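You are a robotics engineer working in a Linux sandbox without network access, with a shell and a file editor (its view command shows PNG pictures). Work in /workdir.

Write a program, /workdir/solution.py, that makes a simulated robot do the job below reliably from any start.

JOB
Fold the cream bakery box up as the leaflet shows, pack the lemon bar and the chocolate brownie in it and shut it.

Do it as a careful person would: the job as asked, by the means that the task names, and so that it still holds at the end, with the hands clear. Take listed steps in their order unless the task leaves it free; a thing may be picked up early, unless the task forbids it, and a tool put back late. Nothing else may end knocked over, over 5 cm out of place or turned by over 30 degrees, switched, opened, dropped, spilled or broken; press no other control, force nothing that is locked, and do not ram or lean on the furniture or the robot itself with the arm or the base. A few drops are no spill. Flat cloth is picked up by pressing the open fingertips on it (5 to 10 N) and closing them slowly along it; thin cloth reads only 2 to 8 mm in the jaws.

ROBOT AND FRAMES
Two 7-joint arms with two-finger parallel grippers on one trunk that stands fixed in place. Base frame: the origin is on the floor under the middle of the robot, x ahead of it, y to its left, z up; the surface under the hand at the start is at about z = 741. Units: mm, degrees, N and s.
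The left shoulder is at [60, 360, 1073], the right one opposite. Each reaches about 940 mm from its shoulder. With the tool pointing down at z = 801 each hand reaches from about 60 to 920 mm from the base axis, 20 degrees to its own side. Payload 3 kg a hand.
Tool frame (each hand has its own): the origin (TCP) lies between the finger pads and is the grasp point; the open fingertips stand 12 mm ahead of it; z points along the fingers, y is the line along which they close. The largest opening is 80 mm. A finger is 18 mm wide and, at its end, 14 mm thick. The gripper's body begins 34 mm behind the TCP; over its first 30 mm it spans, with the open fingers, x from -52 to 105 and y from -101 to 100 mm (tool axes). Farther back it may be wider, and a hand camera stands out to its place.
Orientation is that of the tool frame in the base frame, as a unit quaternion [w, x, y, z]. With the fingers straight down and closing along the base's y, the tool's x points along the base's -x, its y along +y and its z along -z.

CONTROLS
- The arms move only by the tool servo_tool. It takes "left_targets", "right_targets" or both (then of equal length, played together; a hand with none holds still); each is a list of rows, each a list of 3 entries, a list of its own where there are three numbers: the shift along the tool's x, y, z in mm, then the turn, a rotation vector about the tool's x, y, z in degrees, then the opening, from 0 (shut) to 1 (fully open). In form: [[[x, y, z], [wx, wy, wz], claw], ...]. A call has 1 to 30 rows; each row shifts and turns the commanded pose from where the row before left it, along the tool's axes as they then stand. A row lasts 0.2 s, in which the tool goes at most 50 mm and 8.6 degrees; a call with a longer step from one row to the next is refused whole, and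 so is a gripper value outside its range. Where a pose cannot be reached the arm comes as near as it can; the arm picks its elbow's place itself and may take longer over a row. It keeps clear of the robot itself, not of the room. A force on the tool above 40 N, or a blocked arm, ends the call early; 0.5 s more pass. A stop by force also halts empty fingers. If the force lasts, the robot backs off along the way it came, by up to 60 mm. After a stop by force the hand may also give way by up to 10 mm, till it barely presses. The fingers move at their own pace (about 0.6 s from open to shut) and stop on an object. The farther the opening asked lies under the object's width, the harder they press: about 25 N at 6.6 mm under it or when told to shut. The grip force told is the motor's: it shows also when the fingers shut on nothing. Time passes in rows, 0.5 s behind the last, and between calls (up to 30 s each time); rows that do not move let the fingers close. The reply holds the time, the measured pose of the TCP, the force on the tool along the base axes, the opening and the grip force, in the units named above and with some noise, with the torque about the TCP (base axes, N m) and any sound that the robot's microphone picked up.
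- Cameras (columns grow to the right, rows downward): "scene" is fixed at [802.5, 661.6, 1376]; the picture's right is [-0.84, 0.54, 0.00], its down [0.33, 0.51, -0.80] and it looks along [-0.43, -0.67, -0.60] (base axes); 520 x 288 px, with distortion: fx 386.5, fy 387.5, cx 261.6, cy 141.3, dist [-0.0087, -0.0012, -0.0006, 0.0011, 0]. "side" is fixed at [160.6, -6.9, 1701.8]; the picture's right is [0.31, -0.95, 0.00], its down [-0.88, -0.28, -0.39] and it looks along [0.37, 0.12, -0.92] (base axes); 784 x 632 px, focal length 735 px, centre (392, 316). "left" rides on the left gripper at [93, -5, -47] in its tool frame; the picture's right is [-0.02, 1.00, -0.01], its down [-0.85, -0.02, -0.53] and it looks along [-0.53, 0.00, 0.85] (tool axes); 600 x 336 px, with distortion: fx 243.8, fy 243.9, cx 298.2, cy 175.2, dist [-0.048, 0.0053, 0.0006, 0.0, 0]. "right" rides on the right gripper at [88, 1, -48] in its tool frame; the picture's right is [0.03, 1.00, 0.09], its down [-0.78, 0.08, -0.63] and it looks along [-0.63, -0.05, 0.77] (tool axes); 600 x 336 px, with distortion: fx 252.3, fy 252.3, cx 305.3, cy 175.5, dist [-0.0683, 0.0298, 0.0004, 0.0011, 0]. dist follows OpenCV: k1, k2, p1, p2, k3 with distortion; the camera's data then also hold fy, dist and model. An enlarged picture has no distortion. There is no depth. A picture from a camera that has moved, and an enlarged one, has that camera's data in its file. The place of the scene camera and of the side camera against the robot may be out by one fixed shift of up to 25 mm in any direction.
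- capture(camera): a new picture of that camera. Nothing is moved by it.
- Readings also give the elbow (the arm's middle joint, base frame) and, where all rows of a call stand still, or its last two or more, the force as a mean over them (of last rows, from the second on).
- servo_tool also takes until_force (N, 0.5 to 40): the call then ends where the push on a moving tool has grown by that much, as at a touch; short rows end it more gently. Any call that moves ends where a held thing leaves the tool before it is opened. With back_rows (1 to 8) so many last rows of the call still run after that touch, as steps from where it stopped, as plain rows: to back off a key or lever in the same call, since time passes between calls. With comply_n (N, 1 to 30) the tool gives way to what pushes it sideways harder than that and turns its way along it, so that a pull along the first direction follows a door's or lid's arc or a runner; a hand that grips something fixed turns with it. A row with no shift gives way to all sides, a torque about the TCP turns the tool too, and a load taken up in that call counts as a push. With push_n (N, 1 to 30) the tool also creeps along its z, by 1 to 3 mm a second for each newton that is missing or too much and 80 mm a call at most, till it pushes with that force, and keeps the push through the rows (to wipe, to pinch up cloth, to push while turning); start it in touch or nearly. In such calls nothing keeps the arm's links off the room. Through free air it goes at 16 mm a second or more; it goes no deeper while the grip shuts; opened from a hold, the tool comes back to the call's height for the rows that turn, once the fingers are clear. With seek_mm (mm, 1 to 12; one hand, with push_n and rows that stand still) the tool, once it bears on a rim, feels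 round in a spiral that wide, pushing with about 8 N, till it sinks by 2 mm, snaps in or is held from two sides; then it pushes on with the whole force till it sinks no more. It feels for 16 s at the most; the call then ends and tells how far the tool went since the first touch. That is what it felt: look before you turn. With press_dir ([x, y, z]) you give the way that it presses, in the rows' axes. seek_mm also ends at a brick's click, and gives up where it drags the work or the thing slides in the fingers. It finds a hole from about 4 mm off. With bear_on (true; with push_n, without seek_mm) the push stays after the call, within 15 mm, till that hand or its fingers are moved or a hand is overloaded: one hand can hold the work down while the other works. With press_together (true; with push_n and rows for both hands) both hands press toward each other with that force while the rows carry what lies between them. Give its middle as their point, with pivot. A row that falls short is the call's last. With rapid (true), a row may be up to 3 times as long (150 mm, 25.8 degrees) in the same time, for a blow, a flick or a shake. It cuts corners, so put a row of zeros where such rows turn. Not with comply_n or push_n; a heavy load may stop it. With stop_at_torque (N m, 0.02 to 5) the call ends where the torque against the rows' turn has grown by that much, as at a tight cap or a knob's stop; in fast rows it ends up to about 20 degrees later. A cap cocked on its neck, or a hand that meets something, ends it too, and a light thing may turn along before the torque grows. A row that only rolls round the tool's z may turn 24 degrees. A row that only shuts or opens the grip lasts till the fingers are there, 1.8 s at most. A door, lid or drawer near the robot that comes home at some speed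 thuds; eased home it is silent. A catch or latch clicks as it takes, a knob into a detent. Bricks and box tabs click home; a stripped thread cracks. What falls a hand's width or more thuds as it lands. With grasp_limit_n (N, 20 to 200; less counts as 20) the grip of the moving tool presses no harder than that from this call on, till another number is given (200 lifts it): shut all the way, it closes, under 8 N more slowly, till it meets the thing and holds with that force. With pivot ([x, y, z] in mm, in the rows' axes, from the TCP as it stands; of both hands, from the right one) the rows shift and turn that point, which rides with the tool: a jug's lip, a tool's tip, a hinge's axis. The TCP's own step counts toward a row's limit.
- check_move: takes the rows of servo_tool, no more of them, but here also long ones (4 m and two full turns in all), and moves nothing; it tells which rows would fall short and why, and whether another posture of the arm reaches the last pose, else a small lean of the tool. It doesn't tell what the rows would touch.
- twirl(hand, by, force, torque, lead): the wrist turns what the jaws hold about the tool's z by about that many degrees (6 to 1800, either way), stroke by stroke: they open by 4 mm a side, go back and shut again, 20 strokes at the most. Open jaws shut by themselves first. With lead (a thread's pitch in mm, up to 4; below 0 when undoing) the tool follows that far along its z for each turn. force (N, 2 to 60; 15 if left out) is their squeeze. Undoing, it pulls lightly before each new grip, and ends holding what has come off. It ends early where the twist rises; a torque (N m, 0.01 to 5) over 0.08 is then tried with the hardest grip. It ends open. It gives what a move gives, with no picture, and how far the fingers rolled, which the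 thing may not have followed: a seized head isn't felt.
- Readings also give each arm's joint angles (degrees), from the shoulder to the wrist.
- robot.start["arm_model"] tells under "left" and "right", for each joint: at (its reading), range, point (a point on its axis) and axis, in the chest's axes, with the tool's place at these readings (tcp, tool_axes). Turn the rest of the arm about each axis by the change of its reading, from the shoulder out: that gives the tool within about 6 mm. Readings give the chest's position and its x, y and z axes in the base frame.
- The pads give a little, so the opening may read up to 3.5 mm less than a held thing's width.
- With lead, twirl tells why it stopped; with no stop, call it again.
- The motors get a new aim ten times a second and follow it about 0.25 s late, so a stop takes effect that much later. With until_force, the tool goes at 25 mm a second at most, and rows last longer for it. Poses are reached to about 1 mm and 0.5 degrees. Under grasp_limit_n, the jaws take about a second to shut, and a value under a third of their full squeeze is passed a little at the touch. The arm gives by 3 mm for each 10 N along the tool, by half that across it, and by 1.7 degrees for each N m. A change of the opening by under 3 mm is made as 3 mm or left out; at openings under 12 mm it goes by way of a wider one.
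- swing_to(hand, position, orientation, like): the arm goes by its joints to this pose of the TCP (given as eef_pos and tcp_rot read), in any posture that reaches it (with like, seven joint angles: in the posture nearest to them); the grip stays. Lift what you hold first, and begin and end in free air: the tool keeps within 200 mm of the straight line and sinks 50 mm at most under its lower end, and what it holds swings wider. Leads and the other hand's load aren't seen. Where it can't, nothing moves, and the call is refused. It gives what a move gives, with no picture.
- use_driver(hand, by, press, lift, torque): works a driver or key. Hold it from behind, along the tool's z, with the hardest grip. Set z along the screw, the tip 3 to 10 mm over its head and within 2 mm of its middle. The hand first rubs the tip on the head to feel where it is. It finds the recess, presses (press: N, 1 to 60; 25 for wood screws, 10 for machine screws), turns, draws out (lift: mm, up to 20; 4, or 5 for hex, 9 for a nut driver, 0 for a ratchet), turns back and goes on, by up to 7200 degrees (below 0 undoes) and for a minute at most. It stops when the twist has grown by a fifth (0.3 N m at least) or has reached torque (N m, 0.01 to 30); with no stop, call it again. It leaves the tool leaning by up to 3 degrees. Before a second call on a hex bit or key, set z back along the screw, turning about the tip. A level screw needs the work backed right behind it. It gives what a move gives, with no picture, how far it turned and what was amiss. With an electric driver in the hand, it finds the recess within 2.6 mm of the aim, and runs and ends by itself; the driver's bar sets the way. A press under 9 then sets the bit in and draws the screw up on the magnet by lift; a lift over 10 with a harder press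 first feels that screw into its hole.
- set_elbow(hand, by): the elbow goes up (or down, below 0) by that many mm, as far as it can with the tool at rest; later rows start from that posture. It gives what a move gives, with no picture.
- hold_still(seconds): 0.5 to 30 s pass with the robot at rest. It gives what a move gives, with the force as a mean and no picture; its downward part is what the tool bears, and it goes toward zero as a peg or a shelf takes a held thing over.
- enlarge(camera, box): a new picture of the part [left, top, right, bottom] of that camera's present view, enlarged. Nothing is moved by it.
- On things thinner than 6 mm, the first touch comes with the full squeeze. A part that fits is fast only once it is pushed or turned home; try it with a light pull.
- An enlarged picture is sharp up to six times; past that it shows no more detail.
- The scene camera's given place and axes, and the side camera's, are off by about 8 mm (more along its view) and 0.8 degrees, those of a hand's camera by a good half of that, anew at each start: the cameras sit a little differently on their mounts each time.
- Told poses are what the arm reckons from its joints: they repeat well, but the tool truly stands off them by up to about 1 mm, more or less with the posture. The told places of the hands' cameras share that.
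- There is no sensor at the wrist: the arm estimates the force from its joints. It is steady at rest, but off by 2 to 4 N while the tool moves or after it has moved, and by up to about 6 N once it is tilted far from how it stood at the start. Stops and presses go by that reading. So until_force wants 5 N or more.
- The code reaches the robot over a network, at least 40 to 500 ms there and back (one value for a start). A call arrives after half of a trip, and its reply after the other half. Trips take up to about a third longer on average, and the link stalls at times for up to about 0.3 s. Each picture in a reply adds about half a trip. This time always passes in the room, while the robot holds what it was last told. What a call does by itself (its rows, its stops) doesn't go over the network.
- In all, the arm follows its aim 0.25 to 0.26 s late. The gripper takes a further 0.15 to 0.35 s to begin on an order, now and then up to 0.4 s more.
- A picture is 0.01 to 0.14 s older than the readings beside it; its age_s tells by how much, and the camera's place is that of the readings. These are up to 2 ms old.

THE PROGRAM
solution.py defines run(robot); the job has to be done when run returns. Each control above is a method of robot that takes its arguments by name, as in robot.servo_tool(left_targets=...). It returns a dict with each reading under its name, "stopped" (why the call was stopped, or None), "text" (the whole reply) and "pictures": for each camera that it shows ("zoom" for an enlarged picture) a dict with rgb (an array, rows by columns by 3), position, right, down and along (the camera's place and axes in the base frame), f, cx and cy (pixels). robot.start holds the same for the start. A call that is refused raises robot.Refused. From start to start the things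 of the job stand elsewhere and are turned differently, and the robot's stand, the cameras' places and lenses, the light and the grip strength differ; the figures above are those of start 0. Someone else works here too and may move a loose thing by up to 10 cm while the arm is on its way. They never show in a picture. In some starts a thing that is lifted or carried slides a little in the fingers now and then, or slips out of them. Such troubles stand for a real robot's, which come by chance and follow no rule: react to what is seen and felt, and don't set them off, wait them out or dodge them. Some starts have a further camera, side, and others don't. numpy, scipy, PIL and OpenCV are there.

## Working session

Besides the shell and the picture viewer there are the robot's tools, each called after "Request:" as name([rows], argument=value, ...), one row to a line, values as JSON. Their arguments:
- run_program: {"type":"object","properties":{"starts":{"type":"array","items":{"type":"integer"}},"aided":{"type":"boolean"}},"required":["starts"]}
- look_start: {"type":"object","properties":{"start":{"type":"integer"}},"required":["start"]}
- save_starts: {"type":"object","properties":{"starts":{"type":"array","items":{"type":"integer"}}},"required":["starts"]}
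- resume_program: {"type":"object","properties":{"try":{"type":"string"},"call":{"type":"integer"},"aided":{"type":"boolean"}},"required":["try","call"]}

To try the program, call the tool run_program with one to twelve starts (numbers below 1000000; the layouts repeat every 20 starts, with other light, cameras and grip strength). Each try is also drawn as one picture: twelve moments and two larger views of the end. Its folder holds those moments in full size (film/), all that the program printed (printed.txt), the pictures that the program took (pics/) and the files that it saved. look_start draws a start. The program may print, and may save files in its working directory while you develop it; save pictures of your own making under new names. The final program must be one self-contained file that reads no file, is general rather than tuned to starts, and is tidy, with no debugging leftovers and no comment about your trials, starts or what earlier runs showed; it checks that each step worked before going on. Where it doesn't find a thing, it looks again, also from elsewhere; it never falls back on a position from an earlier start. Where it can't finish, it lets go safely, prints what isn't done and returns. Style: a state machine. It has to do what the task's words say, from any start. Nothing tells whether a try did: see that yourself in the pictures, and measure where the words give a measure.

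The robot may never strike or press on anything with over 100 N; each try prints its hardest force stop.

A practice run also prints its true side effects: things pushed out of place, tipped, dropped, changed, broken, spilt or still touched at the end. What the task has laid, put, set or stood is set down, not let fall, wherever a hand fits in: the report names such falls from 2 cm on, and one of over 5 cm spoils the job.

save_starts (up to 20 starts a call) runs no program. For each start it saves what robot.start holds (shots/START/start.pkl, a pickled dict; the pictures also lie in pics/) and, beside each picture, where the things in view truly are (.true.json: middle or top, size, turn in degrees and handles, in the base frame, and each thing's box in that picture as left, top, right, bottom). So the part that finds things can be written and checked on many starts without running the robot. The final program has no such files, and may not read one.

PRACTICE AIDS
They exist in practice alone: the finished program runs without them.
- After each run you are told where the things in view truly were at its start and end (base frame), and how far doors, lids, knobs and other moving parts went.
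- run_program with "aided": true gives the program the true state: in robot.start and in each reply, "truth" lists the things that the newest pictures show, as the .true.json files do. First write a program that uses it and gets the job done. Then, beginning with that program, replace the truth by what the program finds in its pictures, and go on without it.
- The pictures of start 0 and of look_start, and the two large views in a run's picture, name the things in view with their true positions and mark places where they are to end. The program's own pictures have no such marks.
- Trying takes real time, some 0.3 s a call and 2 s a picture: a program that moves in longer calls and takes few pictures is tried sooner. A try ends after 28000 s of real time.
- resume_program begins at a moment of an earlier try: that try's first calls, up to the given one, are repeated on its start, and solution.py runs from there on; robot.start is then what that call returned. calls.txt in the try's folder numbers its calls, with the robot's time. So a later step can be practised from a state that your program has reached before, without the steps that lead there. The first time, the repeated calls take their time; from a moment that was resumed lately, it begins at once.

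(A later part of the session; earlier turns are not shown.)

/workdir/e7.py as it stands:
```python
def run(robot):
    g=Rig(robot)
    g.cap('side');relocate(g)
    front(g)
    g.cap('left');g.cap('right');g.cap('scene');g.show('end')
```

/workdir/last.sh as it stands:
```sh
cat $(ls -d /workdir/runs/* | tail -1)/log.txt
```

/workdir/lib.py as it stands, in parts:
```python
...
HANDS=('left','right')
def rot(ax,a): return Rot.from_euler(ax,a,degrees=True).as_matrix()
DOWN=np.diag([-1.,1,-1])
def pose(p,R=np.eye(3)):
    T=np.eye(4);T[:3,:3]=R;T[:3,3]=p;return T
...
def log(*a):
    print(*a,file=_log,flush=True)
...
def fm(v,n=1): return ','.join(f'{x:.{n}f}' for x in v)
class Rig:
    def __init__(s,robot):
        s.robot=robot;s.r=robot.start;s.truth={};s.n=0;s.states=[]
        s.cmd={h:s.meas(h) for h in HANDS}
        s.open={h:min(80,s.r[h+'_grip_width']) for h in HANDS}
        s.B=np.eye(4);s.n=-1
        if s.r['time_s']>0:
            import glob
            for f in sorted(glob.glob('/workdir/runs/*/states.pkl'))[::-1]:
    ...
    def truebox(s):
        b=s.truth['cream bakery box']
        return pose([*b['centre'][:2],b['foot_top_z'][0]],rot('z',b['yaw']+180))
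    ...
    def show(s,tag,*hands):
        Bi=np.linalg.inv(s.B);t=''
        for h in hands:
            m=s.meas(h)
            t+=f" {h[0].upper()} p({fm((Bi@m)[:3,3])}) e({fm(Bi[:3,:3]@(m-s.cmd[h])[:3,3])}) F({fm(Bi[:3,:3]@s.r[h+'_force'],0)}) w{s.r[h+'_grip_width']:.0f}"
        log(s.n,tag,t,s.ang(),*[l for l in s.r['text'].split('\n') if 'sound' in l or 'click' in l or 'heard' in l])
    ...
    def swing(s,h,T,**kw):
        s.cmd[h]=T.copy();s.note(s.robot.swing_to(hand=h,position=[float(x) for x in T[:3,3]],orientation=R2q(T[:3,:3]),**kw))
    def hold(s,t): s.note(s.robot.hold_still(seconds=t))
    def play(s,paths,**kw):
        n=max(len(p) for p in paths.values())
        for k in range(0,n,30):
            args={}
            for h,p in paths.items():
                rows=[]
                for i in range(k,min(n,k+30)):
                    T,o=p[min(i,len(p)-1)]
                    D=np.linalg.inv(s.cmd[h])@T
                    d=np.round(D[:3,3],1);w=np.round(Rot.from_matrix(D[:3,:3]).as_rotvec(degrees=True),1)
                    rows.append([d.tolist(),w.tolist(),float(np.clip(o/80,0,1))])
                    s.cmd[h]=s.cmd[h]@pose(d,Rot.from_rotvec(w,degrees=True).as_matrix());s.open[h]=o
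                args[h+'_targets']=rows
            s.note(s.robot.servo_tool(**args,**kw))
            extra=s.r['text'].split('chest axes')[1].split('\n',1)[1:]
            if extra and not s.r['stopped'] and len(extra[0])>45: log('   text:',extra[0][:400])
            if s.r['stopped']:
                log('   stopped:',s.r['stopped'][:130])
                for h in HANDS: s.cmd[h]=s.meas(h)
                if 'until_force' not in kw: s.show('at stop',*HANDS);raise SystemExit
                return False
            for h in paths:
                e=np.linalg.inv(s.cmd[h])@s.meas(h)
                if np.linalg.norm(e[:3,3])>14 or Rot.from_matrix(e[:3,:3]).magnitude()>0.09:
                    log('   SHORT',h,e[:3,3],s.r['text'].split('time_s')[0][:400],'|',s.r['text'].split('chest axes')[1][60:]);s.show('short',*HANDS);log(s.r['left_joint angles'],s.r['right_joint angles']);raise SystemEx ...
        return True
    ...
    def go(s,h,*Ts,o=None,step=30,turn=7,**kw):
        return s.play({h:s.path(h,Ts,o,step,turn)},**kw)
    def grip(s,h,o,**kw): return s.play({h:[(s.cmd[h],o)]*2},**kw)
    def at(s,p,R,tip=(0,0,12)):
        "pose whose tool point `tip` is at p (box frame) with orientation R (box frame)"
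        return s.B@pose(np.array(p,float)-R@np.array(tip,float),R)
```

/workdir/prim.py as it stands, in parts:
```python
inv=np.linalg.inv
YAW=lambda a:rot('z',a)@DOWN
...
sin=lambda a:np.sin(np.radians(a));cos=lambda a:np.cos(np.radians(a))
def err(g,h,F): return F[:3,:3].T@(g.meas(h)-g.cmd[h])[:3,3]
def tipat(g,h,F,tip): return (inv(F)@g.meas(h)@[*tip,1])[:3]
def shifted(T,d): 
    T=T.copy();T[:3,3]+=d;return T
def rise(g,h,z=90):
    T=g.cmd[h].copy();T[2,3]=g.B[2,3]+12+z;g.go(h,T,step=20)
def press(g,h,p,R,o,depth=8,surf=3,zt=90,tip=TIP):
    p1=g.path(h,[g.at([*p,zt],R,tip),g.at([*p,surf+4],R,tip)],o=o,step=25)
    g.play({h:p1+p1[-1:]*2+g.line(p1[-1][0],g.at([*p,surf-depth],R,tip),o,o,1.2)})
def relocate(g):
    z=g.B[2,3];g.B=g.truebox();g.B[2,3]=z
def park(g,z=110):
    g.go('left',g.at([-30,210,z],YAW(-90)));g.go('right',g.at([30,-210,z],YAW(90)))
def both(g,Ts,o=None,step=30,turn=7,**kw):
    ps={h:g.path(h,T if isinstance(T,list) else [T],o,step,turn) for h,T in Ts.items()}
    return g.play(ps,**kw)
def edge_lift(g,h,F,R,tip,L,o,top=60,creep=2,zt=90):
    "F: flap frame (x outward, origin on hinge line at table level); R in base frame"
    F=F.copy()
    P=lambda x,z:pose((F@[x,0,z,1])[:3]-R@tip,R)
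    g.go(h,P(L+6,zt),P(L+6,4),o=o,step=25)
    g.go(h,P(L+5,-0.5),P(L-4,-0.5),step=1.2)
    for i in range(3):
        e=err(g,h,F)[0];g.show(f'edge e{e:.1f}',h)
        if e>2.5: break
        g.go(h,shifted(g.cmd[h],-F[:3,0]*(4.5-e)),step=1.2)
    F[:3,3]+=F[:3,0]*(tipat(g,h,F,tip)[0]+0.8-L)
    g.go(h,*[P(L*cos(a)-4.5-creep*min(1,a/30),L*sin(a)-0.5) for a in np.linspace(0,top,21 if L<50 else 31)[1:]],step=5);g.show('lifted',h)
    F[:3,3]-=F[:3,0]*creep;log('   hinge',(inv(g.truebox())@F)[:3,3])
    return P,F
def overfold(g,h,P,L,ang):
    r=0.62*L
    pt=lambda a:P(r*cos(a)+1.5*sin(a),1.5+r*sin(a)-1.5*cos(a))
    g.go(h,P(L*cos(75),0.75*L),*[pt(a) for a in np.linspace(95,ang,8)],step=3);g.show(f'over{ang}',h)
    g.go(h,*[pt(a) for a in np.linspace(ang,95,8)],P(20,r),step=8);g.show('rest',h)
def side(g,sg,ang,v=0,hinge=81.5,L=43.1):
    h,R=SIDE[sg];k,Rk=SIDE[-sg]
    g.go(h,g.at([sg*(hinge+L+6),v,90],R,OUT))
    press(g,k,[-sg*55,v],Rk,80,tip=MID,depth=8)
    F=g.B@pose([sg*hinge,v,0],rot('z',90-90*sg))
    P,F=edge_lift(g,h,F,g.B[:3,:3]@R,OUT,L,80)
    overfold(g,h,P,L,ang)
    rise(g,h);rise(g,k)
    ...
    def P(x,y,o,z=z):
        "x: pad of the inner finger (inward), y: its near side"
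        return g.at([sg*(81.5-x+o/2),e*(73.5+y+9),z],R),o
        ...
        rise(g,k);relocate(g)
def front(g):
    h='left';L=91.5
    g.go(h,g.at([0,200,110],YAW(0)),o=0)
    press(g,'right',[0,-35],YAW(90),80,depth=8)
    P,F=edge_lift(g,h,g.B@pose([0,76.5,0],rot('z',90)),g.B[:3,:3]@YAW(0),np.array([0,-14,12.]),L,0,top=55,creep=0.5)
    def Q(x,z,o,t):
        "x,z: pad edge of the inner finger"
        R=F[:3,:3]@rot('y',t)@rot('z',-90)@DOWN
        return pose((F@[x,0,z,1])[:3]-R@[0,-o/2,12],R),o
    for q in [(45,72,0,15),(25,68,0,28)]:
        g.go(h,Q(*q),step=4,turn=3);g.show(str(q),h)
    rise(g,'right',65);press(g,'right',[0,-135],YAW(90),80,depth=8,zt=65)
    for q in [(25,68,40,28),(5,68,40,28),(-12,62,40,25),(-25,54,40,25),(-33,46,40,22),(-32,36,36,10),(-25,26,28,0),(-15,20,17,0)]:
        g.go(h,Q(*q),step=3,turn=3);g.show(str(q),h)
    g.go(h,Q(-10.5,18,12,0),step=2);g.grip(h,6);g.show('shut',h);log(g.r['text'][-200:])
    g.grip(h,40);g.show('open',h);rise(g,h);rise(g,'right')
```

```bash
cd /workdir && ./last.sh | cut -c1-100
```

```text
right 90 -35 [9.0, 14.8, 6.8, 148.5, -6.0, 16.9, -74.5]
   left 0 [84, 124, 148, 148] (row 20: the arm would meet the other arm; short by 3.0 mm and 0.0 deg
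   left -45 [84, 92, 156, 164] (row 18: the arm would meet the other arm; short by 9.0 mm and 0.0 de
   left -90 [84, 84, 100, 116] (row 24: the arm would meet the other arm; short by 5.0 mm and 0.0 de
   left -135 [84, 108, 108, 108] (row 25: the arm would meet the other arm; short by 5.0 mm and 0.0 
   left -179 [92, 124, 132, 140] (row 21: the arm would meet the other arm; short by 6.0 mm and 0.0 
right 90 -135 [-2.4, 14.0, 5.4, 149.9, -4.5, 16.3, -88.9]
   left 0 [132, 124, 148, 148] (row 20: the arm would meet the other arm; short by 3.0 mm and 0.0 de
   left -45 [124, 124, 188, 196] (row 14: the arm would meet the other arm; short by 8.0 mm and 0.0 
   left -90 [124, 124, 124, 140] (row 21: the arm would meet the other arm; short by 6.0 mm and 0.0 
   left -135 [124, 124, 124, 124] (row 23: the arm would meet the other arm; short by 5.0 mm and 0.0
   left -179 [116, 132, 132, 140] (row 21: the arm would meet the other arm; short by 6.0 mm and 0.0
right 0 -35 [26.1, 14.9, -7.6, 148.6, 7.2, 16.7, 6.0]
   left 0 [100, 132, 148, 148] (row 20: the arm would meet the other arm; short by 3.0 mm and 0.0 de
   left -45 [100, 108, 180, 188] (row 15: the arm would meet the other arm; short by 9.0 mm and 0.0 
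   left -90 [100, 100, 116, 132] (row 22: the arm would meet the other arm; short by 6.0 mm and 0.0 
   left -135 [100, 108, 116, 108] (row 25: the arm would meet the other arm; short by 8.0 mm and 0.0
   left -179 [92, 124, 132, 140] (row 21: the arm would meet the other arm; short by 6.0 mm and 0.0 
right -60 -35 [40.7, 15.8, -20.2, 148.2, 18.1, 17.6, 57.9]
   left 0 [140, 140, 148, 140] (row 21: the arm would meet the other arm; short by 8.0 mm and 0.0 de
   left -45 [140, 140, 196, 204] (row 13: the arm would meet the other arm; short by 5.0 mm and 0.0 
   left -90 [132, 132, 132, 148] (row 20: the arm would meet the other arm; short by 3.0 mm and 0.0 
   left -135 [132, 132, 132, 132] (row 22: the arm would meet the other arm; short by 6.0 mm and 0.0
   left -179 [132, 132, 156, 172] (row 17: the arm would meet the other arm; short by 10.0 mm and 0.
right 45 -35 [17.4, 14.6, -0.3, 148.8, 0.3, 16.3, -34.1]
   left 0 [84, 124, 148, 140] (row 21: the arm would meet the other arm; short by 8.0 mm and 0.0 deg
   left -45 [84, 92, 164, 180] (row 16: the arm would meet the other arm; short by 6.0 mm and 0.0 de
   left -90 [84, 84, 108, 124] (row 23: the arm would meet the other arm; short by 6.0 mm and 0.0 de
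   left -135 [84, 108, 108, 108] (row 25: the arm would meet the other arm; short by 5.0 mm and 0.0 
   left -179 [84, 124, 132, 140] (row 21: the arm would meet the other arm; short by 5.0 mm and 0.0 
right 135 -35 [-2.0, 15.4, 16.3, 148.3, -15.4, 17.4, -112.6]
   left 0 [84, 124, 148, 148] (row 20: the arm would meet the other arm; short by 3.0 mm and 0.0 deg
   left -45 [84, 100, 132, 156] (row 19: the arm would meet the other arm; short by 5.0 mm and 0.0 d
   left -90 [92, 92, 84, 100] (row 26: the arm would meet the other arm; short by 8.0 mm and 0.0 deg
   left -135 [92, 108, 108, 108] (row 25: the arm would meet the other arm; short by 6.0 mm and 0.0 
   left -179 [84, 124, 132, 140] (row 21: the arm would meet the other arm; short by 6.0 mm and 0.0 
```

```bash
cd /workdir && tail -3 runs/024_start10/calls.txt; tail -3 runs/021_start10/calls.txt
python3 - <<'E'
s=open('/workdir/lib.py').read()
s=s.replace(";raise SystemExit\n        return True",""";D=np.linalg.inv(e)
                    log(s.robot.check_move(**{h+'_targets':[[D[:3,3].tolist(),Rot.from_matrix(D[:3,:3]).as_rotvec(degrees=True).tolist(),s.open[h]/80]]})['text'][:400]);log(list(s.r));log(s.r['text'][:120]);raise SystemExit
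        return True""")
open('/workdir/lib.py','w').write(s)
E
cat lib.py prim.py e7.py > solution.py
```

```text
67 183.8 s servo_tool
68 184.9 s servo_tool
69 191.7 s servo_tool
76 210.5 s servo_tool
77 212.1 s servo_tool
78 213.3 s servo_tool
```

Request:
resume_program(try="021_start10", call=62, aided=true)

```text
start 10: the program ran to its end; ended at 192 s after 8 calls; force stops 0; side effects: bake box is still touched; bake box inner is still touched; picture: runs/026_start10/film.png
truly, at the start (base frame, mm): cream bakery box middle [472.0, -193.0, 736.0], turned -174.0 degrees; lemon bar middle [460.0, 151.0, 758.0], turned 55.0 degrees; cream bakery box inside top [472.0, -195.0, 738.0], turned -174.0 degrees; chocolate brownie middle [536.0, 123.0, 758.0], turned -91.0 degrees; serving board middle [506.0, 153.0, 740.0], turned -116.0 degrees; cream bakery box back wall middle [481.0, -291.0, 736.0], turned to -0.0 degrees (shut 90.0, open 0.0); cream bakery box left back ear middle [584.0, -281.0, 736.0], turned to 0.0 degrees (shut 90.0, open 0.0); cream bakery box left side middle [574.0, -183.0, 736.0], turned to 0.0 degrees (shut 90.0, open 0.0); cream bakery box right back ear middle [379.0, -301.0, 736.0], turned to 0.0 degrees (shut 90.0, open 0.0); cream bakery box right side middle [369.0, -203.0, 736.0], turned to 0.0 degrees (shut 90.0, open 0.0); cream bakery box lid middle [490.0, -384.0, 736.0], turned to 0.0 degrees (shut 90.0, open 0.0); cream bakery box left lid wing middle [583.0, -378.0, 736.0], turned to 0.0 degrees (shut 90.0, open 0.0); cream bakery box front wall middle [462.0, -96.0, 736.0], turned to -0.0 degrees (shut 90.0, open 0.0); cream bakery box right lid wing middle [398.0, -396.0, 736.0], turned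 to 0.0 degrees (shut 90.0, open 0.0); cream bakery box wall top middle [460.0, -71.0, 736.0], turned to -0.0 degrees (shut 90.0, open 0.0); cream bakery box left front ear middle [565.0, -84.0, 736.0], turned to -0.0 degrees (shut 90.0, open 0.0)
truly, at the end (base frame, mm): cream bakery box middle [474.0, -197.0, 736.0], turned -174.0 degrees; lemon bar middle [460.0, 151.0, 758.0], turned 55.0 degrees; cream bakery box inside top [474.0, -199.0, 738.0], turned -174.0 degrees; chocolate brownie middle [536.0, 123.0, 758.0], turned -91.0 degrees; cream bakery box inner wall middle [460.0, -69.0, 781.0], turned to 13.0 degrees (shut 90.0, open 0.0); cream bakery box wall top middle [462.0, -82.0, 761.0], turned to 15.3 degrees (shut 90.0, open 0.0); cream bakery box back wall middle [484.0, -295.0, 736.0], turned to 0.0 degrees (shut 90.0, open 0.0); cream bakery box left back ear middle [546.0, -264.0, 764.0], turned to 87.6 degrees (shut 90.0, open 0.0); cream bakery box right back ear middle [417.0, -279.0, 765.0], turned to 86.3 degrees (shut 90.0, open 0.0); cream bakery box front wall middle [464.0, -103.0, 747.0], turned to 30.3 degrees (shut 90.0, open 0.0); cream bakery box left side middle [562.0, -188.0, 757.0], turned to 72.3 degrees (shut 90.0, open 0.0); cream bakery box right side middle [386.0, -207.0, 757.0], turned to 71.2 degrees (shut 90.0, open 0.0); cream bakery box right front ear middle [403.0, -129.0, 766.0], turned to 85.0 degrees (shut 90.0, open 0.0); cream bakery box left front ear middle [528.0, -117.0, 765.0], turned to 87.1 degrees (shut 90.0, open 0.0); cream bakery box lid middle [494.0, -388.0, 736.0], turned to -0.0 degrees (shut 90.0, open 0.0); cream bakery box left lid wing middle [587.0, -380.0, 737.0], turned to 0.1 degrees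 (shut 90.0, open 0.0)
truly, parts that move: cream bakery box back wall turns from 90 (shut) to 0 (open) degrees: -0 at the start, -0 to -0 on the way, 0 at the end; cream bakery box left back ear turns from 90 (shut) to 0 (open) degrees: 0 at the start, 0 to 87.6 on the way, 87.6 at the end; cream bakery box left side turns from 90 (shut) to 0 (open) degrees: 0 at the start, 0 to 72.3 on the way, 72.3 at the end; cream bakery box right back ear turns from 90 (shut) to 0 (open) degrees: 0 at the start, 0 to 86.3 on the way, 86.3 at the end; cream bakery box right side turns from 90 (shut) to 0 (open) degrees: 0 at the start, 0 to 71.2 on the way, 71.2 at the end; cream bakery box lid turns from 90 (shut) to 0 (open) degrees: 0 at the start, 0 to 0 on the way, -0 at the end; cream bakery box left lid wing turns from 90 (shut) to 0 (open) degrees: 0 at the start, 0 to 0.1 on the way, 0.1 at the end; cream bakery box front wall turns from 90 (shut) to 0 (open) degrees: -0 at the start, -0 to 30.3 on the way, 30.3 at the end
```

```bash
cd /workdir && ./last.sh | sed 's/Lbe=8. Rbe=8. //'
```

```text
resumed /workdir/runs/024_start10/states.pkl
7 edge e2.1  L p(-0.1,180.1,12.9) e(-0.1,2.1,1.4) F(-2,7,3) w0 Ls=72 Rs=71 Lfe=87 Rfe=85 box(473,-197,736,6,t0)
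8 edge e4.2  L p(-0.0,179.8,13.0) e(-0.0,4.2,1.5) F(-2,12,5) w0 Ls=72 Rs=71 Lfe=87 Rfe=85 box(474,-197,736,6,t0)
   SHORT left [-0.3 16.1 11.4]  | , 1.0]]
9 short  L p(0.4,152.7,75.0) e(0.3,16.1,-11.4) F(-1,5,1) w0 R p(1.4,-35.1,14.9) e(1.4,-0.1,7.9) F(-3,-1,24) w80 Ls=72 Rs=71 Lfe=87 Rfe=85 F=30 T=15 I=13 box(474,-197,736,6,t0)
[39.1, 28.4, 6.1, 122.6, -5.6, 29.7, 55.6] [38.1, 26.9, -14.4, 144.1, 33.9, 11.6, -104.4]
left hand would fall short: row 1 (row 1: the arm would meet the other arm; short by 20.0 mm and 0.0 degrees; no clear posture reaches the last pose from here; it does with the tool turned by [-12.0, 9.0, 0.0] degrees about the base axes)
['stopped', 'text', 'time_s', 'left_eef_pos', 'left_tcp_rot', 'left_force', 'left_moment', 'left_grip_width', 'left_gripper_force', 'left_joint angles', 'left_elbow', 'right_eef_pos', 'right_tcp_rot', 'right_force', 'right_moment', 'right_grip_width', 'right_gripper_force', 'right_joint angles', 'right_elbow', "left joints allow a turn about the tool's z of", 'chest position', 'chest axes', 'truth', 'pictures']
time_s: 191.9
left_eef_pos: [457.4, -45.1, 810.0]
left_tcp_rot: [-0.003, -0.054, 0.999, 0.002]
left_force: [-1.5, 5.3, 1
```

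```bash
cd /workdir
python3 - <<'E'
s=open('/workdir/prim.py').read()
s=s.replace("""def park(g,z=110):
    g.go('left',g.at([-30,210,z],YAW(-90)));g.go('right',g.at([30,-210,z],YAW(90)))
""","""def elbow(g,h):
    q=list(g.r[h+'_joint angles']);d=25-q[2]
    if d>10:
        g.swing(h,g.cmd[h],like=[q[0]-d,q[1],q[2]+d,q[3],q[4]-d,q[5],q[6]]);log('   elbow',h,q,g.r[h+'_joint angles'])
def park(g,z=130):
    g.go('left',g.at([-30,210,z],YAW(-90)));g.go('right',g.at([30,-210,z],YAW(90)))
    for h in HANDS: elbow(g,h)
""")
open('/workdir/prim.py','w').write(s)
E
sed -i 's/    front(g)/    park(g);front(g)/' e7.py; cat lib.py prim.py e7.py > solution.py
```

```text
(no output)
```

Request:
resume_program(try="021_start10", call=62, aided=true)

```text
start 10: the program ran to its end; ended at 188 s after 8 calls; force stops 1, the hardest at 40 N; side effects: bake box is still touched; picture: runs/027_start10/film.png
truly, at the start (base frame, mm): cream bakery box middle [472.0, -193.0, 736.0], turned -174.0 degrees; lemon bar middle [460.0, 151.0, 758.0], turned 55.0 degrees; cream bakery box inside top [472.0, -195.0, 738.0], turned -174.0 degrees; chocolate brownie middle [536.0, 123.0, 758.0], turned -91.0 degrees; serving board middle [506.0, 153.0, 740.0], turned -116.0 degrees; cream bakery box back wall middle [481.0, -291.0, 736.0], turned to -0.0 degrees (shut 90.0, open 0.0); cream bakery box left back ear middle [584.0, -281.0, 736.0], turned to 0.0 degrees (shut 90.0, open 0.0); cream bakery box left side middle [574.0, -183.0, 736.0], turned to 0.0 degrees (shut 90.0, open 0.0); cream bakery box right back ear middle [379.0, -301.0, 736.0], turned to 0.0 degrees (shut 90.0, open 0.0); cream bakery box right side middle [369.0, -203.0, 736.0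], turned to 0.0 degrees (shut 90.0, open 0.0); cream bakery box lid middle [490.0, -384.0, 736.0], turned to 0.0 degrees (shut 90.0, open 0.0); cream bakery box left lid wing middle [583.0, -378.0, 736.0], turned to 0.0 degrees (shut 90.0, open 0.0); cream bakery box front wall middle [462.0, -96.0, 736.0], turned to -0.0 degrees (shut 90.0, open 0.0); cream bakery box right lid wing middle [398.0, -396.0, 736.0], turned to 0.0 degrees (shut 90.0, open 0.0); cream bakery box wall top middle [460.0, -71.0, 736.0], turned to -0.0 degrees (shut 90.0, open 0.0); cream bakery box left front ear middle [565.0, -84.0, 736.0], turned to -0.0 degrees (shut 90.0, open 0.0)
truly, at the end (base frame, mm): cream bakery box middle [473.0, -197.0, 736.0], turned -174.0 degrees; lemon bar middle [460.0, 151.0, 758.0], turned 55.0 degrees; cream bakery box inside top [474.0, -198.0, 738.0], turned -174.0 degrees; chocolate brownie middle [536.0, 123.0, 758.0], turned -91.0 degrees; cream bakery box inner wall middle [458.0, -50.0, 737.0], turned to 0.1 degrees (shut 90.0, open 0.0); cream bakery box back wall middle [484.0, -294.0, 736.0], turned to -0.0 degrees (shut 90.0, open 0.0); cream bakery box wall top middle [460.0, -74.0, 737.0], turned to -0.1 degrees (shut 90.0, open 0.0); cream bakery box left back ear middle [546.0, -263.0, 764.0], turned to 87.6 degrees (shut 90.0, open 0.0); cream bakery box right back ear middle [416.0, -278.0, 765.0], turned to 86.3 degrees (shut 90.0, open 0.0); cream bakery box front wall middle [463.0, -99.0, 737.0], turned to 0.0 degrees (shut 90.0, open 0.0); cream bakery box right side middle [385.0, -206.0, 757.0], turned to 71.2 degrees (shut 90.0, open 0.0); cream bakery box left side middle [561.0, -187.0, 757.0], turned to 72.3 degrees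 (shut 90.0, open 0.0); cream bakery box left front ear middle [527.0, -116.0, 765.0], turned to 87.1 degrees (shut 90.0, open 0.0); cream bakery box right front ear middle [403.0, -128.0, 766.0], turned to 85.0 degrees (shut 90.0, open 0.0); cream bakery box lid middle [494.0, -387.0, 736.0], turned to 0.0 degrees (shut 90.0, open 0.0); serving board middle [506.0, 153.0, 740.0], turned -116.0 degrees
truly, parts that move: cream bakery box back wall turns from 90 (shut) to 0 (open) degrees: -0 at the start, -0 to -0 on the way, -0 at the end; cream bakery box left back ear turns from 90 (shut) to 0 (open) degrees: 0 at the start, 0 to 87.6 on the way, 87.6 at the end; cream bakery box left side turns from 90 (shut) to 0 (open) degrees: 0 at the start, 0 to 72.3 on the way, 72.3 at the end; cream bakery box right back ear turns from 90 (shut) to 0 (open) degrees: 0 at the start, 0 to 86.3 on the way, 86.3 at the end; cream bakery box right side turns from 90 (shut) to 0 (open) degrees: 0 at the start, 0 to 71.2 on the way, 71.2 at the end; cream bakery box lid turns from 90 (shut) to 0 (open) degrees: 0 at the start, 0 to 0 on the way, 0 at the end; cream bakery box left lid wing turns from 90 (shut) to 0 (open) degrees: 0 at the start, 0 to 0.1 on the way, 0.1 at the end; cream bakery box front wall turns from 90 (shut) to 0 (open) degrees: -0 at the start, -0 to -0 on the way, 0 at the end
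```

```bash
cd /workdir && ./last.sh | sed 's/Lbe=8. Rbe=8. //'
```

```text
resumed /workdir/runs/026_start10/states.pkl
   elbow right [35.4, 8.5, -39.3, 143.8, 10.5, 30.0, -108.7] [-65.7, 13.1, 57.9, 143.1, -21.4, 31.9, -85.8]
   stopped: stopped in row 6 (left hand): the force on the tool passed its limit at 40 N (the readings are from after the stop); the commanded
11 at stop  L p(0.0,186.6,12.9) e(0.0,0.0,0.0) F(-1,1,0) w0 R p(0.3,-34.5,15.6) e(0.0,0.0,0.0) F(-0,1,2) w80 Ls=72 Rs=71 Lfe=87 Rfe=85 box(473,-197,736,6,t0)
```

```bash
cd /workdir && python3 - <<'E'
s=open('/workdir/lib.py').read()
s=s.replace("s.show('at stop',*HANDS);raise SystemExit","s.show('at stop',*HANDS);raise Bump").replace("class Rig:","class Bump(SystemExit): pass\nclass Rig:")
s=s.replace(";log(list(s.r));log(s.r['text'][:120])","")
open('/workdir/lib.py','w').write(s)
s=open('/workdir/prim.py').read()
a=s.index("def press(");b=s.index("def relocate")
s=s[:a]+'''def land(g,h,T):
    for i in range(3):
        try: return g.go(h,T,step=0.7)
        except Bump: pass
def press(g,h,p,R,o,depth=8,surf=3,zt=90,tip=TIP):
    g.go(h,g.at([*p,zt],R,tip),g.at([*p,surf+3],R,tip),o=o,step=25)
    land(g,h,g.at([*p,surf-depth],R,tip))
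'''+s[b:]
s=s.replace("def edge_lift(g,h,F,R,tip,L,o,","def edge_lift(g,h,hold,F,R,tip,L,o,")
s=s.replace("""P(L+6,4),o=o,step=25)
    g.go(h,P(L+5,-0.5),P(L-4,-0.5),step=1.2)""","""P(L+6,3.5),o=o,step=25)
    land(g,h,P(L+6,-1));F[2,3]+=tipat(g,h,F,tip)[2]
    hold()
    g.go(h,P(L+5,0),P(L-4,0),step=1.0)""").replace("L*sin(a)-0.5) for","L*sin(a)) for")
s=s.replace("""    press(g,k,[-sg*55,v],Rk,80,tip=MID,depth=8)\n""","""    hold=lambda:press(g,k,[-sg*55,v],Rk,80,tip=MID,depth=9)\n""").replace("edge_lift(g,h,F,g.B","edge_lift(g,h,hold,F,g.B")
s=s.replace("    press(g,'right',[0,-35]","    hold=lambda:press(g,'right',[0,-35]").replace("edge_lift(g,h,g.B@","edge_lift(g,h,hold,g.B@")
s=s.replace("d=25-q[2]","d=15-q[2]").replace("like=[q[0]-d,q[1],q[2]+d,q[3],q[4]-d,q[5],q[6]]","like=[q[0]-d,q[1],15,q[3],-10,q[5],q[6]]")
open('/workdir/prim.py','w').write(s)
E
cat lib.py prim.py e7.py > solution.py
```

```text
(no output)
```

Request:
resume_program(try="021_start10", call=62, aided=true)

```text
start 10: the program ran to its end; ended at 235 s after 33 calls; force stops 0; side effects: none; picture: runs/028_start10/film.png
truly, at the start (base frame, mm): cream bakery box middle [472.0, -193.0, 736.0], turned -174.0 degrees; lemon bar middle [460.0, 151.0, 758.0], turned 55.0 degrees; cream bakery box inside top [472.0, -195.0, 738.0], turned -174.0 degrees; chocolate brownie middle [536.0, 123.0, 758.0], turned -91.0 degrees; serving board middle [506.0, 153.0, 740.0], turned -116.0 degrees; cream bakery box back wall middle [481.0, -291.0, 736.0], turned to -0.0 degrees (shut 90.0, open 0.0); cream bakery box left back ear middle [584.0, -281.0, 736.0], turned to 0.0 degrees (shut 90.0, open 0.0); cream bakery box left side middle [574.0, -183.0, 736.0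], turned to 0.0 degrees (shut 90.0, open 0.0); cream bakery box right back ear middle [379.0, -301.0, 736.0], turned to 0.0 degrees (shut 90.0, open 0.0); cream bakery box right side middle [369.0, -203.0, 736.0], turned to 0.0 degrees (shut 90.0, open 0.0); cream bakery box lid middle [490.0, -384.0, 736.0], turned to 0.0 degrees (shut 90.0, open 0.0); cream bakery box left lid wing middle [583.0, -378.0, 736.0], turned to 0.0 degrees (shut 90.0, open 0.0); cream bakery box front wall middle [462.0, -96.0, 736.0], turned to -0.0 degrees (shut 90.0, open 0.0); cream bakery box right lid wing middle [398.0, -396.0, 736.0], turned to 0.0 degrees (shut 90.0, open 0.0); cream bakery box wall top middle [460.0, -71.0, 736.0], turned to -0.0 degrees (shut 90.0, open 0.0); cream bakery box left front ear middle [565.0, -84.0, 736.0], turned to -0.0 degrees (shut 90.0, open 0.0)
truly, at the end (base frame, mm): cream bakery box middle [474.0, -197.0, 737.0], turned -174.0 degrees; lemon bar middle [460.0, 151.0, 758.0], turned 55.0 degrees; cream bakery box inside top [474.0, -199.0, 738.0], turned -174.0 degrees; chocolate brownie middle [536.0, 123.0, 758.0], turned -91.0 degrees; cream bakery box right front ear middle [404.0, -128.0, 766.0], turned to 85.0 degrees (shut 90.0, open 0.0); cream bakery box left front ear middle [528.0, -116.0, 765.0], turned to 87.1 degrees (shut 90.0, open 0.0); cream bakery box front wall middle [464.0, -100.0, 742.0], turned to 15.7 degrees (shut 90.0, open 0.0); cream bakery box wall top middle [461.0, -76.0, 749.0], turned to -0.9 degrees (shut 90.0, open 0.0); cream bakery box back wall middle [485.0, -295.0, 737.0], turned to -0.0 degrees (shut 90.0, open 0.0); cream bakery box inner wall middle [459.0, -52.0, 755.0], turned to -0.5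 degrees (shut 90.0, open 0.0); cream bakery box right back ear middle [417.0, -278.0, 765.0], turned to 86.3 degrees (shut 90.0, open 0.0); cream bakery box lid middle [495.0, -387.0, 736.0], turned to 0.0 degrees (shut 90.0, open 0.0); cream bakery box left back ear middle [546.0, -264.0, 764.0], turned to 87.5 degrees (shut 90.0, open 0.0); cream bakery box right side middle [386.0, -206.0, 757.0], turned to 71.2 degrees (shut 90.0, open 0.0); cream bakery box left side middle [562.0, -187.0, 757.0], turned to 72.3 degrees (shut 90.0, open 0.0); cream bakery box right lid wing middle [402.0, -400.0, 737.0], turned to 0.1 degrees (shut 90.0, open 0.0)
truly, parts that move: cream bakery box back wall turns from 90 (shut) to 0 (open) degrees: -0 at the start, -0 to -0 on the way, -0 at the end; cream bakery box left back ear turns from 90 (shut) to 0 (open) degrees: 0 at the start, 0 to 87.6 on the way, 87.5 at the end; cream bakery box left side turns from 90 (shut) to 0 (open) degrees: 0 at the start, 0 to 72.3 on the way, 72.3 at the end; cream bakery box right back ear turns from 90 (shut) to 0 (open) degrees: 0 at the start, 0 to 86.3 on the way, 86.3 at the end; cream bakery box right side turns from 90 (shut) to 0 (open) degrees: 0 at the start, 0 to 71.2 on the way, 71.2 at the end; cream bakery box lid turns from 90 (shut) to 0 (open) degrees: 0 at the start, 0 to 0 on the way, 0 at the end; cream bakery box left lid wing turns from 90 (shut) to 0 (open) degrees: 0 at the start, 0 to 0.1 on the way, 0.1 at the end; cream bakery box front wall turns from 90 (shut) to 0 (open) degrees: -0 at the start, -0 to 15.7 on the way, 15.7 at the end
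```

```bash
cd /workdir && ./last.sh | sed 's/Lbe=8. Rbe=8. //'
```

```text
resumed /workdir/runs/027_start10/states.pkl
   elbow right [35.4, 8.5, -39.3, 143.8, 10.5, 30.0, -108.7] [-10.9, 6.5, 5.5, 144.1, -1.3, 29.2, -100.3]
14 edge e2.1  L p(0.2,180.2,13.8) e(0.2,2.1,0.8) F(-1,6,1) w0 Ls=72 Rs=71 Lfe=87 Rfe=85 box(473,-197,736,6,t0)
15 edge e4.1  L p(0.4,179.7,13.8) e(0.4,4.1,0.8) F(-1,10,2) w0 Ls=72 Rs=71 Lfe=87 Rfe=85 box(474,-197,736,6,t0)
16 lifted  L p(-0.3,136.6,89.0) e(-0.3,-0.0,1.0) F(-1,-0,-1) w0 Ls=72 Rs=71 Lfe=87 Rfe=85 F=16 T=-1 box(474,-197,736,6,t0)
   hinge [-1.  74.7  1. ]
17 (45, 72, 0, 15)  L p(-0.0,123.2,85.3) e(0.0,0.5,0.7) F(-0,0,0) w0 Ls=72 Rs=71 Lfe=87 Rfe=85 F=16 T=-1 box(474,-197,736,6,t0)
18 (25, 68, 0, 28)  L p(0.0,105.3,80.8) e(0.0,-0.0,1.3) F(-0,1,0) w0 Ls=72 Rs=71 Lfe=87 Rfe=85 F=16 T=-1 box(474,-197,736,6,t0)
22 (25, 68, 40, 28)  L p(0.4,123.3,71.0) e(0.4,0.4,0.9) F(-0,1,0) w40 Lfe=87 Rfe=85 F=16 T=-1 box(474,-197,737,6,t0)
23 (5, 68, 40, 28)  L p(0.0,103.5,70.8) e(0.0,0.6,0.6) F(-1,1,0) w40 Rs=71 Lfe=87 Rfe=85 F=16 T=-1 box(474,-197,737,6,t0)
24 (-12, 62, 40, 25)  L p(0.1,85.7,66.2) e(0.1,-0.2,0.8) F(-0,0,-0) w40 Rs=71 Lfe=87 Rfe=85 F=16 T=-1 box(474,-197,737,6,t0)
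25 (-25, 54, 40, 25)  L p(-0.2,73.5,57.9) e(-0.2,0.7,0.5) F(-0,1,1) w40 Rs=71 Lfe=87 Rfe=85 F=16 T=-1 box(474,-197,737,6,t0)
26 (-33, 46, 40, 22)  L p(0.3,65.3,51.4) e(0.3,0.6,0.8) F(-1,2,-1) w40 Rs=71 Lfe=87 Rfe=85 F=16 T=-1 box(474,-197,737,6,t0)
27 (-32, 36, 36, 10)  L p(0.4,62.9,46.4) e(0.4,0.4,0.8) F(-1,0,1) w37 Ls=72 Rs=71 Lfe=87 Rfe=85 F=16 T=-1 box(474,-197,737,6,t0)
28 (-25, 26, 28, 0)  L p(0.4,64.5,39.9) e(0.5,0.8,1.0) F(-1,1,-1) w28 Ls=72 Rs=71 Lfe=87 Rfe=85 F=16 T=-1 box(474,-197,737,6,t0)
29 (-15, 20, 17, 0)  L p(0.2,68.1,33.4) e(0.2,-0.0,0.5) F(-2,-0,-1) w17 Rs=71 Lfe=87 Rfe=85 F=16 T=-1 box(474,-197,737,6,t0)
31 shut  L p(0.6,70.8,31.8) e(0.6,0.6,0.9) F(-1,-0,-0) w6 Rs=71 Lfe=87 Rfe=85 F=16 T=-1 box(474,-197,737,6,t0)
[266.9, -366.9, 1325.0]
left joints allow a turn about the tool's z of: [300.0, -90.0]
chest position: [-0.4, 0.2, 1073.0]
chest axes: [[1.0, 0.0, 0.0005], [0.0, 1.0, -0.0002], [-0.0005, 0.0002, 1.0]]
32 open  L p(0.3,71.1,32.0) e(0.3,0.9,1.1) F(-1,0,-0) w40 Rs=71 Lfe=87 Rfe=85 F=16 T=-1 box(474,-197,737,6,t0)
37 end  Ls=72 Rs=71 Lfe=87 Rfe=85 F=16 T=-1 box(474,-197,737,6,t0)
```

```bash
cd /workdir && python3 - <<'E'
s=open('/workdir/prim.py').read()
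a=s.index("def edge_lift");b=s.index("def overfold")
s=s[:a]+'''def edge_lift(g,h,hold,F,R,tip,L,o,top=65,creep=2,zt=90):
    "F: flap frame (x outward, origin on hinge line at table level); R in base frame"
    F=F.copy()
    P=lambda x,z:pose((F@[x,0,z,1])[:3]-R@tip,R)
    g.go(h,P(L+6,zt),P(L+6,3.5),o=o,step=25)
    land(g,h,P(L+6,-1));F[2,3]+=tipat(g,h,F,tip)[2]
    hold()
    g.go(h,P(L+5,-1.2),P(L-4,-1.2),step=1.0)
    for i in range(3):
        e=err(g,h,F)[0]
        if e>2: break
        g.go(h,shifted(g.cmd[h],-F[:3,0]*(4.2-e)),step=1.0)
    g.show(f'edge e{e:.1f}',h)
    F[:3,3]+=F[:3,0]*(tipat(g,h,F,tip)[0]+0.5-L)
    g.go(h,*[P(L*cos(a)-4.5-creep*min(1,a/30),L*sin(a)-1.2) for a in np.linspace(0,42,15 if L<50 else 20)],step=5);g.show('lifted',h)
    F[:3,3]-=F[:3,0]*creep*0.5
    z0=max(1.5,L*sin(10)-8)
    g.go(h,P(L*cos(25),L*sin(25)-3),P(L+3,L*sin(12)),P(L+3,z0),step=8);g.show('seat',h)
    g.go(h,*[P(L*cos(a)+1.5*sin(a)-np.interp(a,[10,50],[3,1]),max(z0,L*sin(a)-8)) for a in np.linspace(10,top,15)],step=5);g.show('raised',h)
    log('   hinge',(inv(g.truebox())@F)[:3,3])
    return P,F
'''+s[b:]
s=s.replace("g.go(h,P(L*cos(75),0.75*L),*[pt(a) for a in np.linspace(95,ang,8)]","g.go(h,*[pt(a) for a in np.linspace(90,ang,8)]")
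s=s.replace("top=55,creep=0.5","top=60,creep=0").replace("[(45,72,0,15),(25,68,0,28)]","[(45,72,0,15),(30,70,0,28)]").replace("[(25,68,40,28),","[(30,70,40,28),")
open('/workdir/prim.py','w').write(s)
E
cat lib.py prim.py e7.py > solution.py
```

```text
(no output)
```

Request:
resume_program(try="021_start10", call=62, aided=true)

```text
start 10: the program ran to its end; ended at 233 s after 27 calls; force stops 0; side effects: bake box front is still touched; bake box roll is still touched; bake box back is still touched; bake box inner is still touched; picture: runs/029_start10/film.png
truly, at the start (base frame, mm): cream bakery box middle [472.0, -193.0, 736.0], turned -174.0 degrees; lemon bar middle [460.0, 151.0, 758.0], turned 55.0 degrees; cream bakery box inside top [472.0, -195.0, 738.0], turned -174.0 degrees; chocolate brownie middle [536.0, 123.0, 758.0], turned -91.0 degrees; serving board middle [506.0, 153.0, 740.0], turned -116.0 degrees; cream bakery box back wall middle [481.0, -291.0, 736.0], turned to -0.0 degrees (shut 90.0, open 0.0); cream bakery box left back ear middle [584.0, -281.0, 736.0], turned to 0.0 degrees (shut 90.0, open 0.0); cream bakery box left side middle [574.0, -183.0, 736.0], turned to 0.0 degrees (shut 90.0, open 0.0); cream bakery box right back ear middle [379.0, -301.0, 736.0], turned to 0.0 degrees (shut 90.0, open 0.0); cream bakery box right side middle [369.0, -203.0, 736.0], turned to 0.0 degrees (shut 90.0, open 0.0); cream bakery box lid middle [490.0, -384.0, 736.0], turned to 0.0 degrees (shut 90.0, open 0.0); cream bakery box left lid wing middle [583.0, -378.0, 736.0], turned to 0.0 degrees (shut 90.0, open 0.0); cream bakery box front wall middle [462.0, -96.0, 736.0], turned to -0.0 degrees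 (shut 90.0, open 0.0); cream bakery box right lid wing middle [398.0, -396.0, 736.0], turned to 0.0 degrees (shut 90.0, open 0.0); cream bakery box wall top middle [460.0, -71.0, 736.0], turned to -0.0 degrees (shut 90.0, open 0.0); cream bakery box left front ear middle [565.0, -84.0, 736.0], turned to -0.0 degrees (shut 90.0, open 0.0)
truly, at the end (base frame, mm): cream bakery box middle [481.0, -236.0, 736.0], turned -173.0 degrees; lemon bar middle [460.0, 151.0, 758.0], turned 55.0 degrees; cream bakery box inside top [481.0, -237.0, 738.0], turned -173.0 degrees; chocolate brownie middle [536.0, 123.0, 758.0], turned -91.0 degrees; cream bakery box back wall middle [493.0, -333.0, 736.0], turned to -0.0 degrees (shut 90.0, open 0.0); cream bakery box wall top middle [471.0, -156.0, 783.0], turned to 22.1 degrees (shut 90.0, open 0.0); cream bakery box front wall middle [472.0, -157.0, 758.0], turned to 83.6 degrees (shut 90.0, open 0.0); cream bakery box inner wall middle [473.0, -171.0, 801.0], turned to 28.2 degrees (shut 90.0, open 0.0); cream bakery box right back ear middle [424.0, -319.0, 766.0], turned to 85.0 degrees (shut 90.0, open 0.0); cream bakery box right front ear middle [408.0, -171.0, 767.0], turned to 89.4 degrees (shut 90.0, open 0.0); cream bakery box left front ear middle [537.0, -155.0, 767.0], turned to 89.3 degrees (shut 90.0, open 0.0); cream bakery box left back ear middle [557.0, -301.0, 766.0], turned to 87.4 degrees (shut 90.0, open 0.0); cream bakery box lid middle [505.0, -426.0, 737.0], turned to 0.1 degrees (shut 90.0, open 0.0); cream bakery box right side middle [392.0, -247.0, 756.0], turned to 67.0 degrees (shut 90.0, open 0.0); cream bakery box right lid wing middle [412.0, -440.0, 737.0], turned to 0.1 degrees (shut 90.0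, open 0.0); cream bakery box left side middle [570.0, -225.0, 756.0], turned to 67.2 degrees (shut 90.0, open 0.0)
truly, parts that move: cream bakery box back wall turns from 90 (shut) to 0 (open) degrees: -0 at the start, -0 to 5.2 on the way, -0 at the end; cream bakery box left back ear turns from 90 (shut) to 0 (open) degrees: 0 at the start, 0 to 87.6 on the way, 87.4 at the end; cream bakery box left side turns from 90 (shut) to 0 (open) degrees: 0 at the start, 0 to 72.3 on the way, 67.2 at the end; cream bakery box right back ear turns from 90 (shut) to 0 (open) degrees: 0 at the start, 0 to 86.3 on the way, 85 at the end; cream bakery box right side turns from 90 (shut) to 0 (open) degrees: 0 at the start, 0 to 71.7 on the way, 67 at the end; cream bakery box lid turns from 90 (shut) to 0 (open) degrees: 0 at the start, 0 to 2.3 on the way, 0.1 at the end; cream bakery box left lid wing turns from 90 (shut) to 0 (open) degrees: 0 at the start, 0 to 0.1 on the way, 0.1 at the end; cream bakery box front wall turns from 90 (shut) to 0 (open) degrees: -0 at the start, -0 to 101.5 on the way, 83.6 at the end
```

```bash
cd /workdir && ./last.sh | sed 's/Lbe=8. Rbe=8. //'
```

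```text
resumed /workdir/runs/028_start10/states.pkl
   elbow right [35.4, 8.5, -39.3, 143.8, 10.5, 30.0, -108.7] [-10.9, 6.5, 5.5, 144.1, -1.3, 29.2, -100.3]
15 edge e2.2  L p(0.0,180.2,12.8) e(0.0,2.2,1.0) F(-1,8,3) w0 Ls=72 Rs=71 Lfe=87 Rfe=85 box(473,-197,736,6,t0)
16 lifted  L p(0.2,154.5,73.6) e(0.1,1.8,0.6) F(-0,6,1) w0 Ls=72 Rs=71 Lfe=87 Rfe=85 F=30 T=14 I=12 box(474,-197,736,6,t0)
17 seat  L p(0.3,183.7,21.4) e(0.3,-0.0,0.5) F(-1,-1,-1) w0 Ls=72 Rs=71 Lfe=87 Rfe=85 F=11 T=1 I=1 box(474,-197,736,6,t0)
18 raised  L p(0.1,135.6,85.0) e(0.1,0.3,0.8) F(-1,2,0) w0 Ls=72 Rs=71 Lfe=87 Rfe=85 F=53 T=8 I=7 box(474,-197,736,6,t0)
   hinge [-1.  75.3  1. ]
19 (45, 72, 0, 15)  L p(0.2,123.8,85.5) e(0.3,0.4,0.9) F(-0,2,-0) w0 Ls=72 Rs=71 Lfe=87 Rfe=85 F=62 T=7 I=6 box(474,-197,736,6,t0)
20 (30, 70, 0, 28)  L p(0.1,112.0,82.4) e(0.1,1.2,0.8) F(-0,3,1) w0 Ls=72 Rs=71 Lfe=87 Rfe=85 F=73 T=6 I=5 box(474,-197,736,6,t0)
24 (30, 70, 40, 28)  L p(-0.3,128.6,72.7) e(-0.2,0.1,0.5) F(-1,1,1) w40 Ls=72 Rs=72 Lfe=87 Rfe=85 F=46 T=3 I=2 B=3 box(481,-236,741,7,t3)
25 (5, 68, 40, 28)  L p(-0.6,104.2,71.4) e(-0.6,0.7,1.2) F(-2,2,0) w40 Ls=72 Rs=72 Lfe=87 Rfe=85 F=65 T=4 I=3 box(481,-236,737,7,t0)
26 (-12, 62, 40, 25)  L p(0.0,87.3,66.3) e(0.0,0.9,0.9) F(-0,2,0) w40 Ls=72 Rs=72 Lfe=87 Rfe=85 F=77 T=4 I=3 box(481,-236,737,7,t0)
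27 (-25, 54, 40, 25)  L p(0.6,74.4,59.1) e(0.6,1.0,1.7) F(-1,2,2) w40 Ls=72 Rs=71 Lfe=89 Rfe=89 F=88 T=4 I=3 box(481,-236,736,7,t0)
28 (-33, 46, 40, 22)  L p(0.3,66.4,53.6) e(0.4,1.1,3.0) F(-1,3,5) w40 Ls=71 Rs=70 Lfe=117 Rfe=115 F=97 T=5 I=3 box(481,-236,736,7,t0)
29 (-32, 36, 36, 10)  L p(1.1,63.8,48.7) e(1.1,0.8,3.0) F(-1,3,5) w36 Ls=68 Rs=68 Lfe=134 Rfe=134 F=102 T=2 I=1 box(481,-236,736,7,t0)
30 (-25, 26, 28, 0)  L p(1.6,60.1,51.3) e(1.6,-4.2,12.3) F(-1,-0,19) w27 Ls=67 Rs=67 Lfe=120 Rfe=120 F=99 T=11 I=11 box(481,-236,736,7,t0)
   SHORT left [ -1.5  -4.2 -13.3]  | , 1.0]]
31 short  L p(1.5,64.6,46.3) e(1.5,-4.2,13.3) F(-2,0,20) w16 R p(0.4,-135.4,15.1) e(0.4,-0.4,8.1) F(-5,-0,22) w80 Ls=67 Rs=67 Lfe=90 Rfe=90 F=84 T=22 I=28 box(481,-236,736,7,t0)
[48.6, 40.2, 1.7, 106.6, -1.0, 31.8, 56.7] [-3.9, 24.9, 4.7, 147.2, -14.2, 8.1, -81.5]
every row is in reach
```

```bash
cd /workdir && python3 - <<'E'
s=open('/workdir/prim.py').read()
a=s.index("def front(g)")
s=s[:a]+'''def front(g):
    h='left';L=48
    g.go(h,g.at([0,200,110],YAW(0)),o=0)
    hold=lambda:press(g,'right',[0,-15],YAW(90),80,depth=8)
    P,F=edge_lift(g,h,hold,g.B@pose([0,120,0],rot('z',90)),g.B[:3,:3]@YAW(0),np.array([0,-14,12.]),L,0,top=60,creep=0)
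    g.go(h,P(10,37),P(0,38),step=3);g.show('knee',h)
    g.go(h,P(24,34),P(50,18),step=6);g.show('relax',h)
    F=F@pose([-43.5,0,0])
    def Q(x,z,o,t,back=0):
        "x,z: pad edge of the inner finger"
        R=F[:3,:3]@rot('y',t)@rot('z',-90)@DOWN
        return pose((F@[x,0,z,1])[:3]-R@[0,-o/2-back,12],R),o
    def C(f,k,o,t,r=37): return Q(43.5*cos(f)+r*cos(f+k)+3*sin(f+k),1.5+43.5*sin(f)+r*sin(f+k)-3*cos(f+k),o,t,14)
    rise(g,'right',65);press(g,'right',[0,-125],YAW(90),80,depth=8,zt=65)
    g.go(h,C(0,35,0,0),C(5,50,0,10),step=4)
    for q in [(15,70,0,20),(40,72,45,20),(65,72,45,20),(86,75,45,20)]:
        g.go(h,C(*q),step=3,turn=3);g.show(str(q),h)
    for q in [(-33,47,42,20),(-32,38,37,10),(-26,27,29,0),(-16,21,18,0)]:
        g.go(h,Q(*q),step=2,turn=3);g.show(str(q),h)
    g.go(h,Q(-10.5,19,12,0),step=2);g.grip(h,6);g.show('shut',h);log([l for l in g.r['text'].split('\\n')[16:]])
    g.grip(h,40);g.show('open',h);rise(g,h);rise(g,'right')
'''
open('/workdir/prim.py','w').write(s)
E
cat lib.py prim.py e7.py > solution.py
```

```text
(no output)
```

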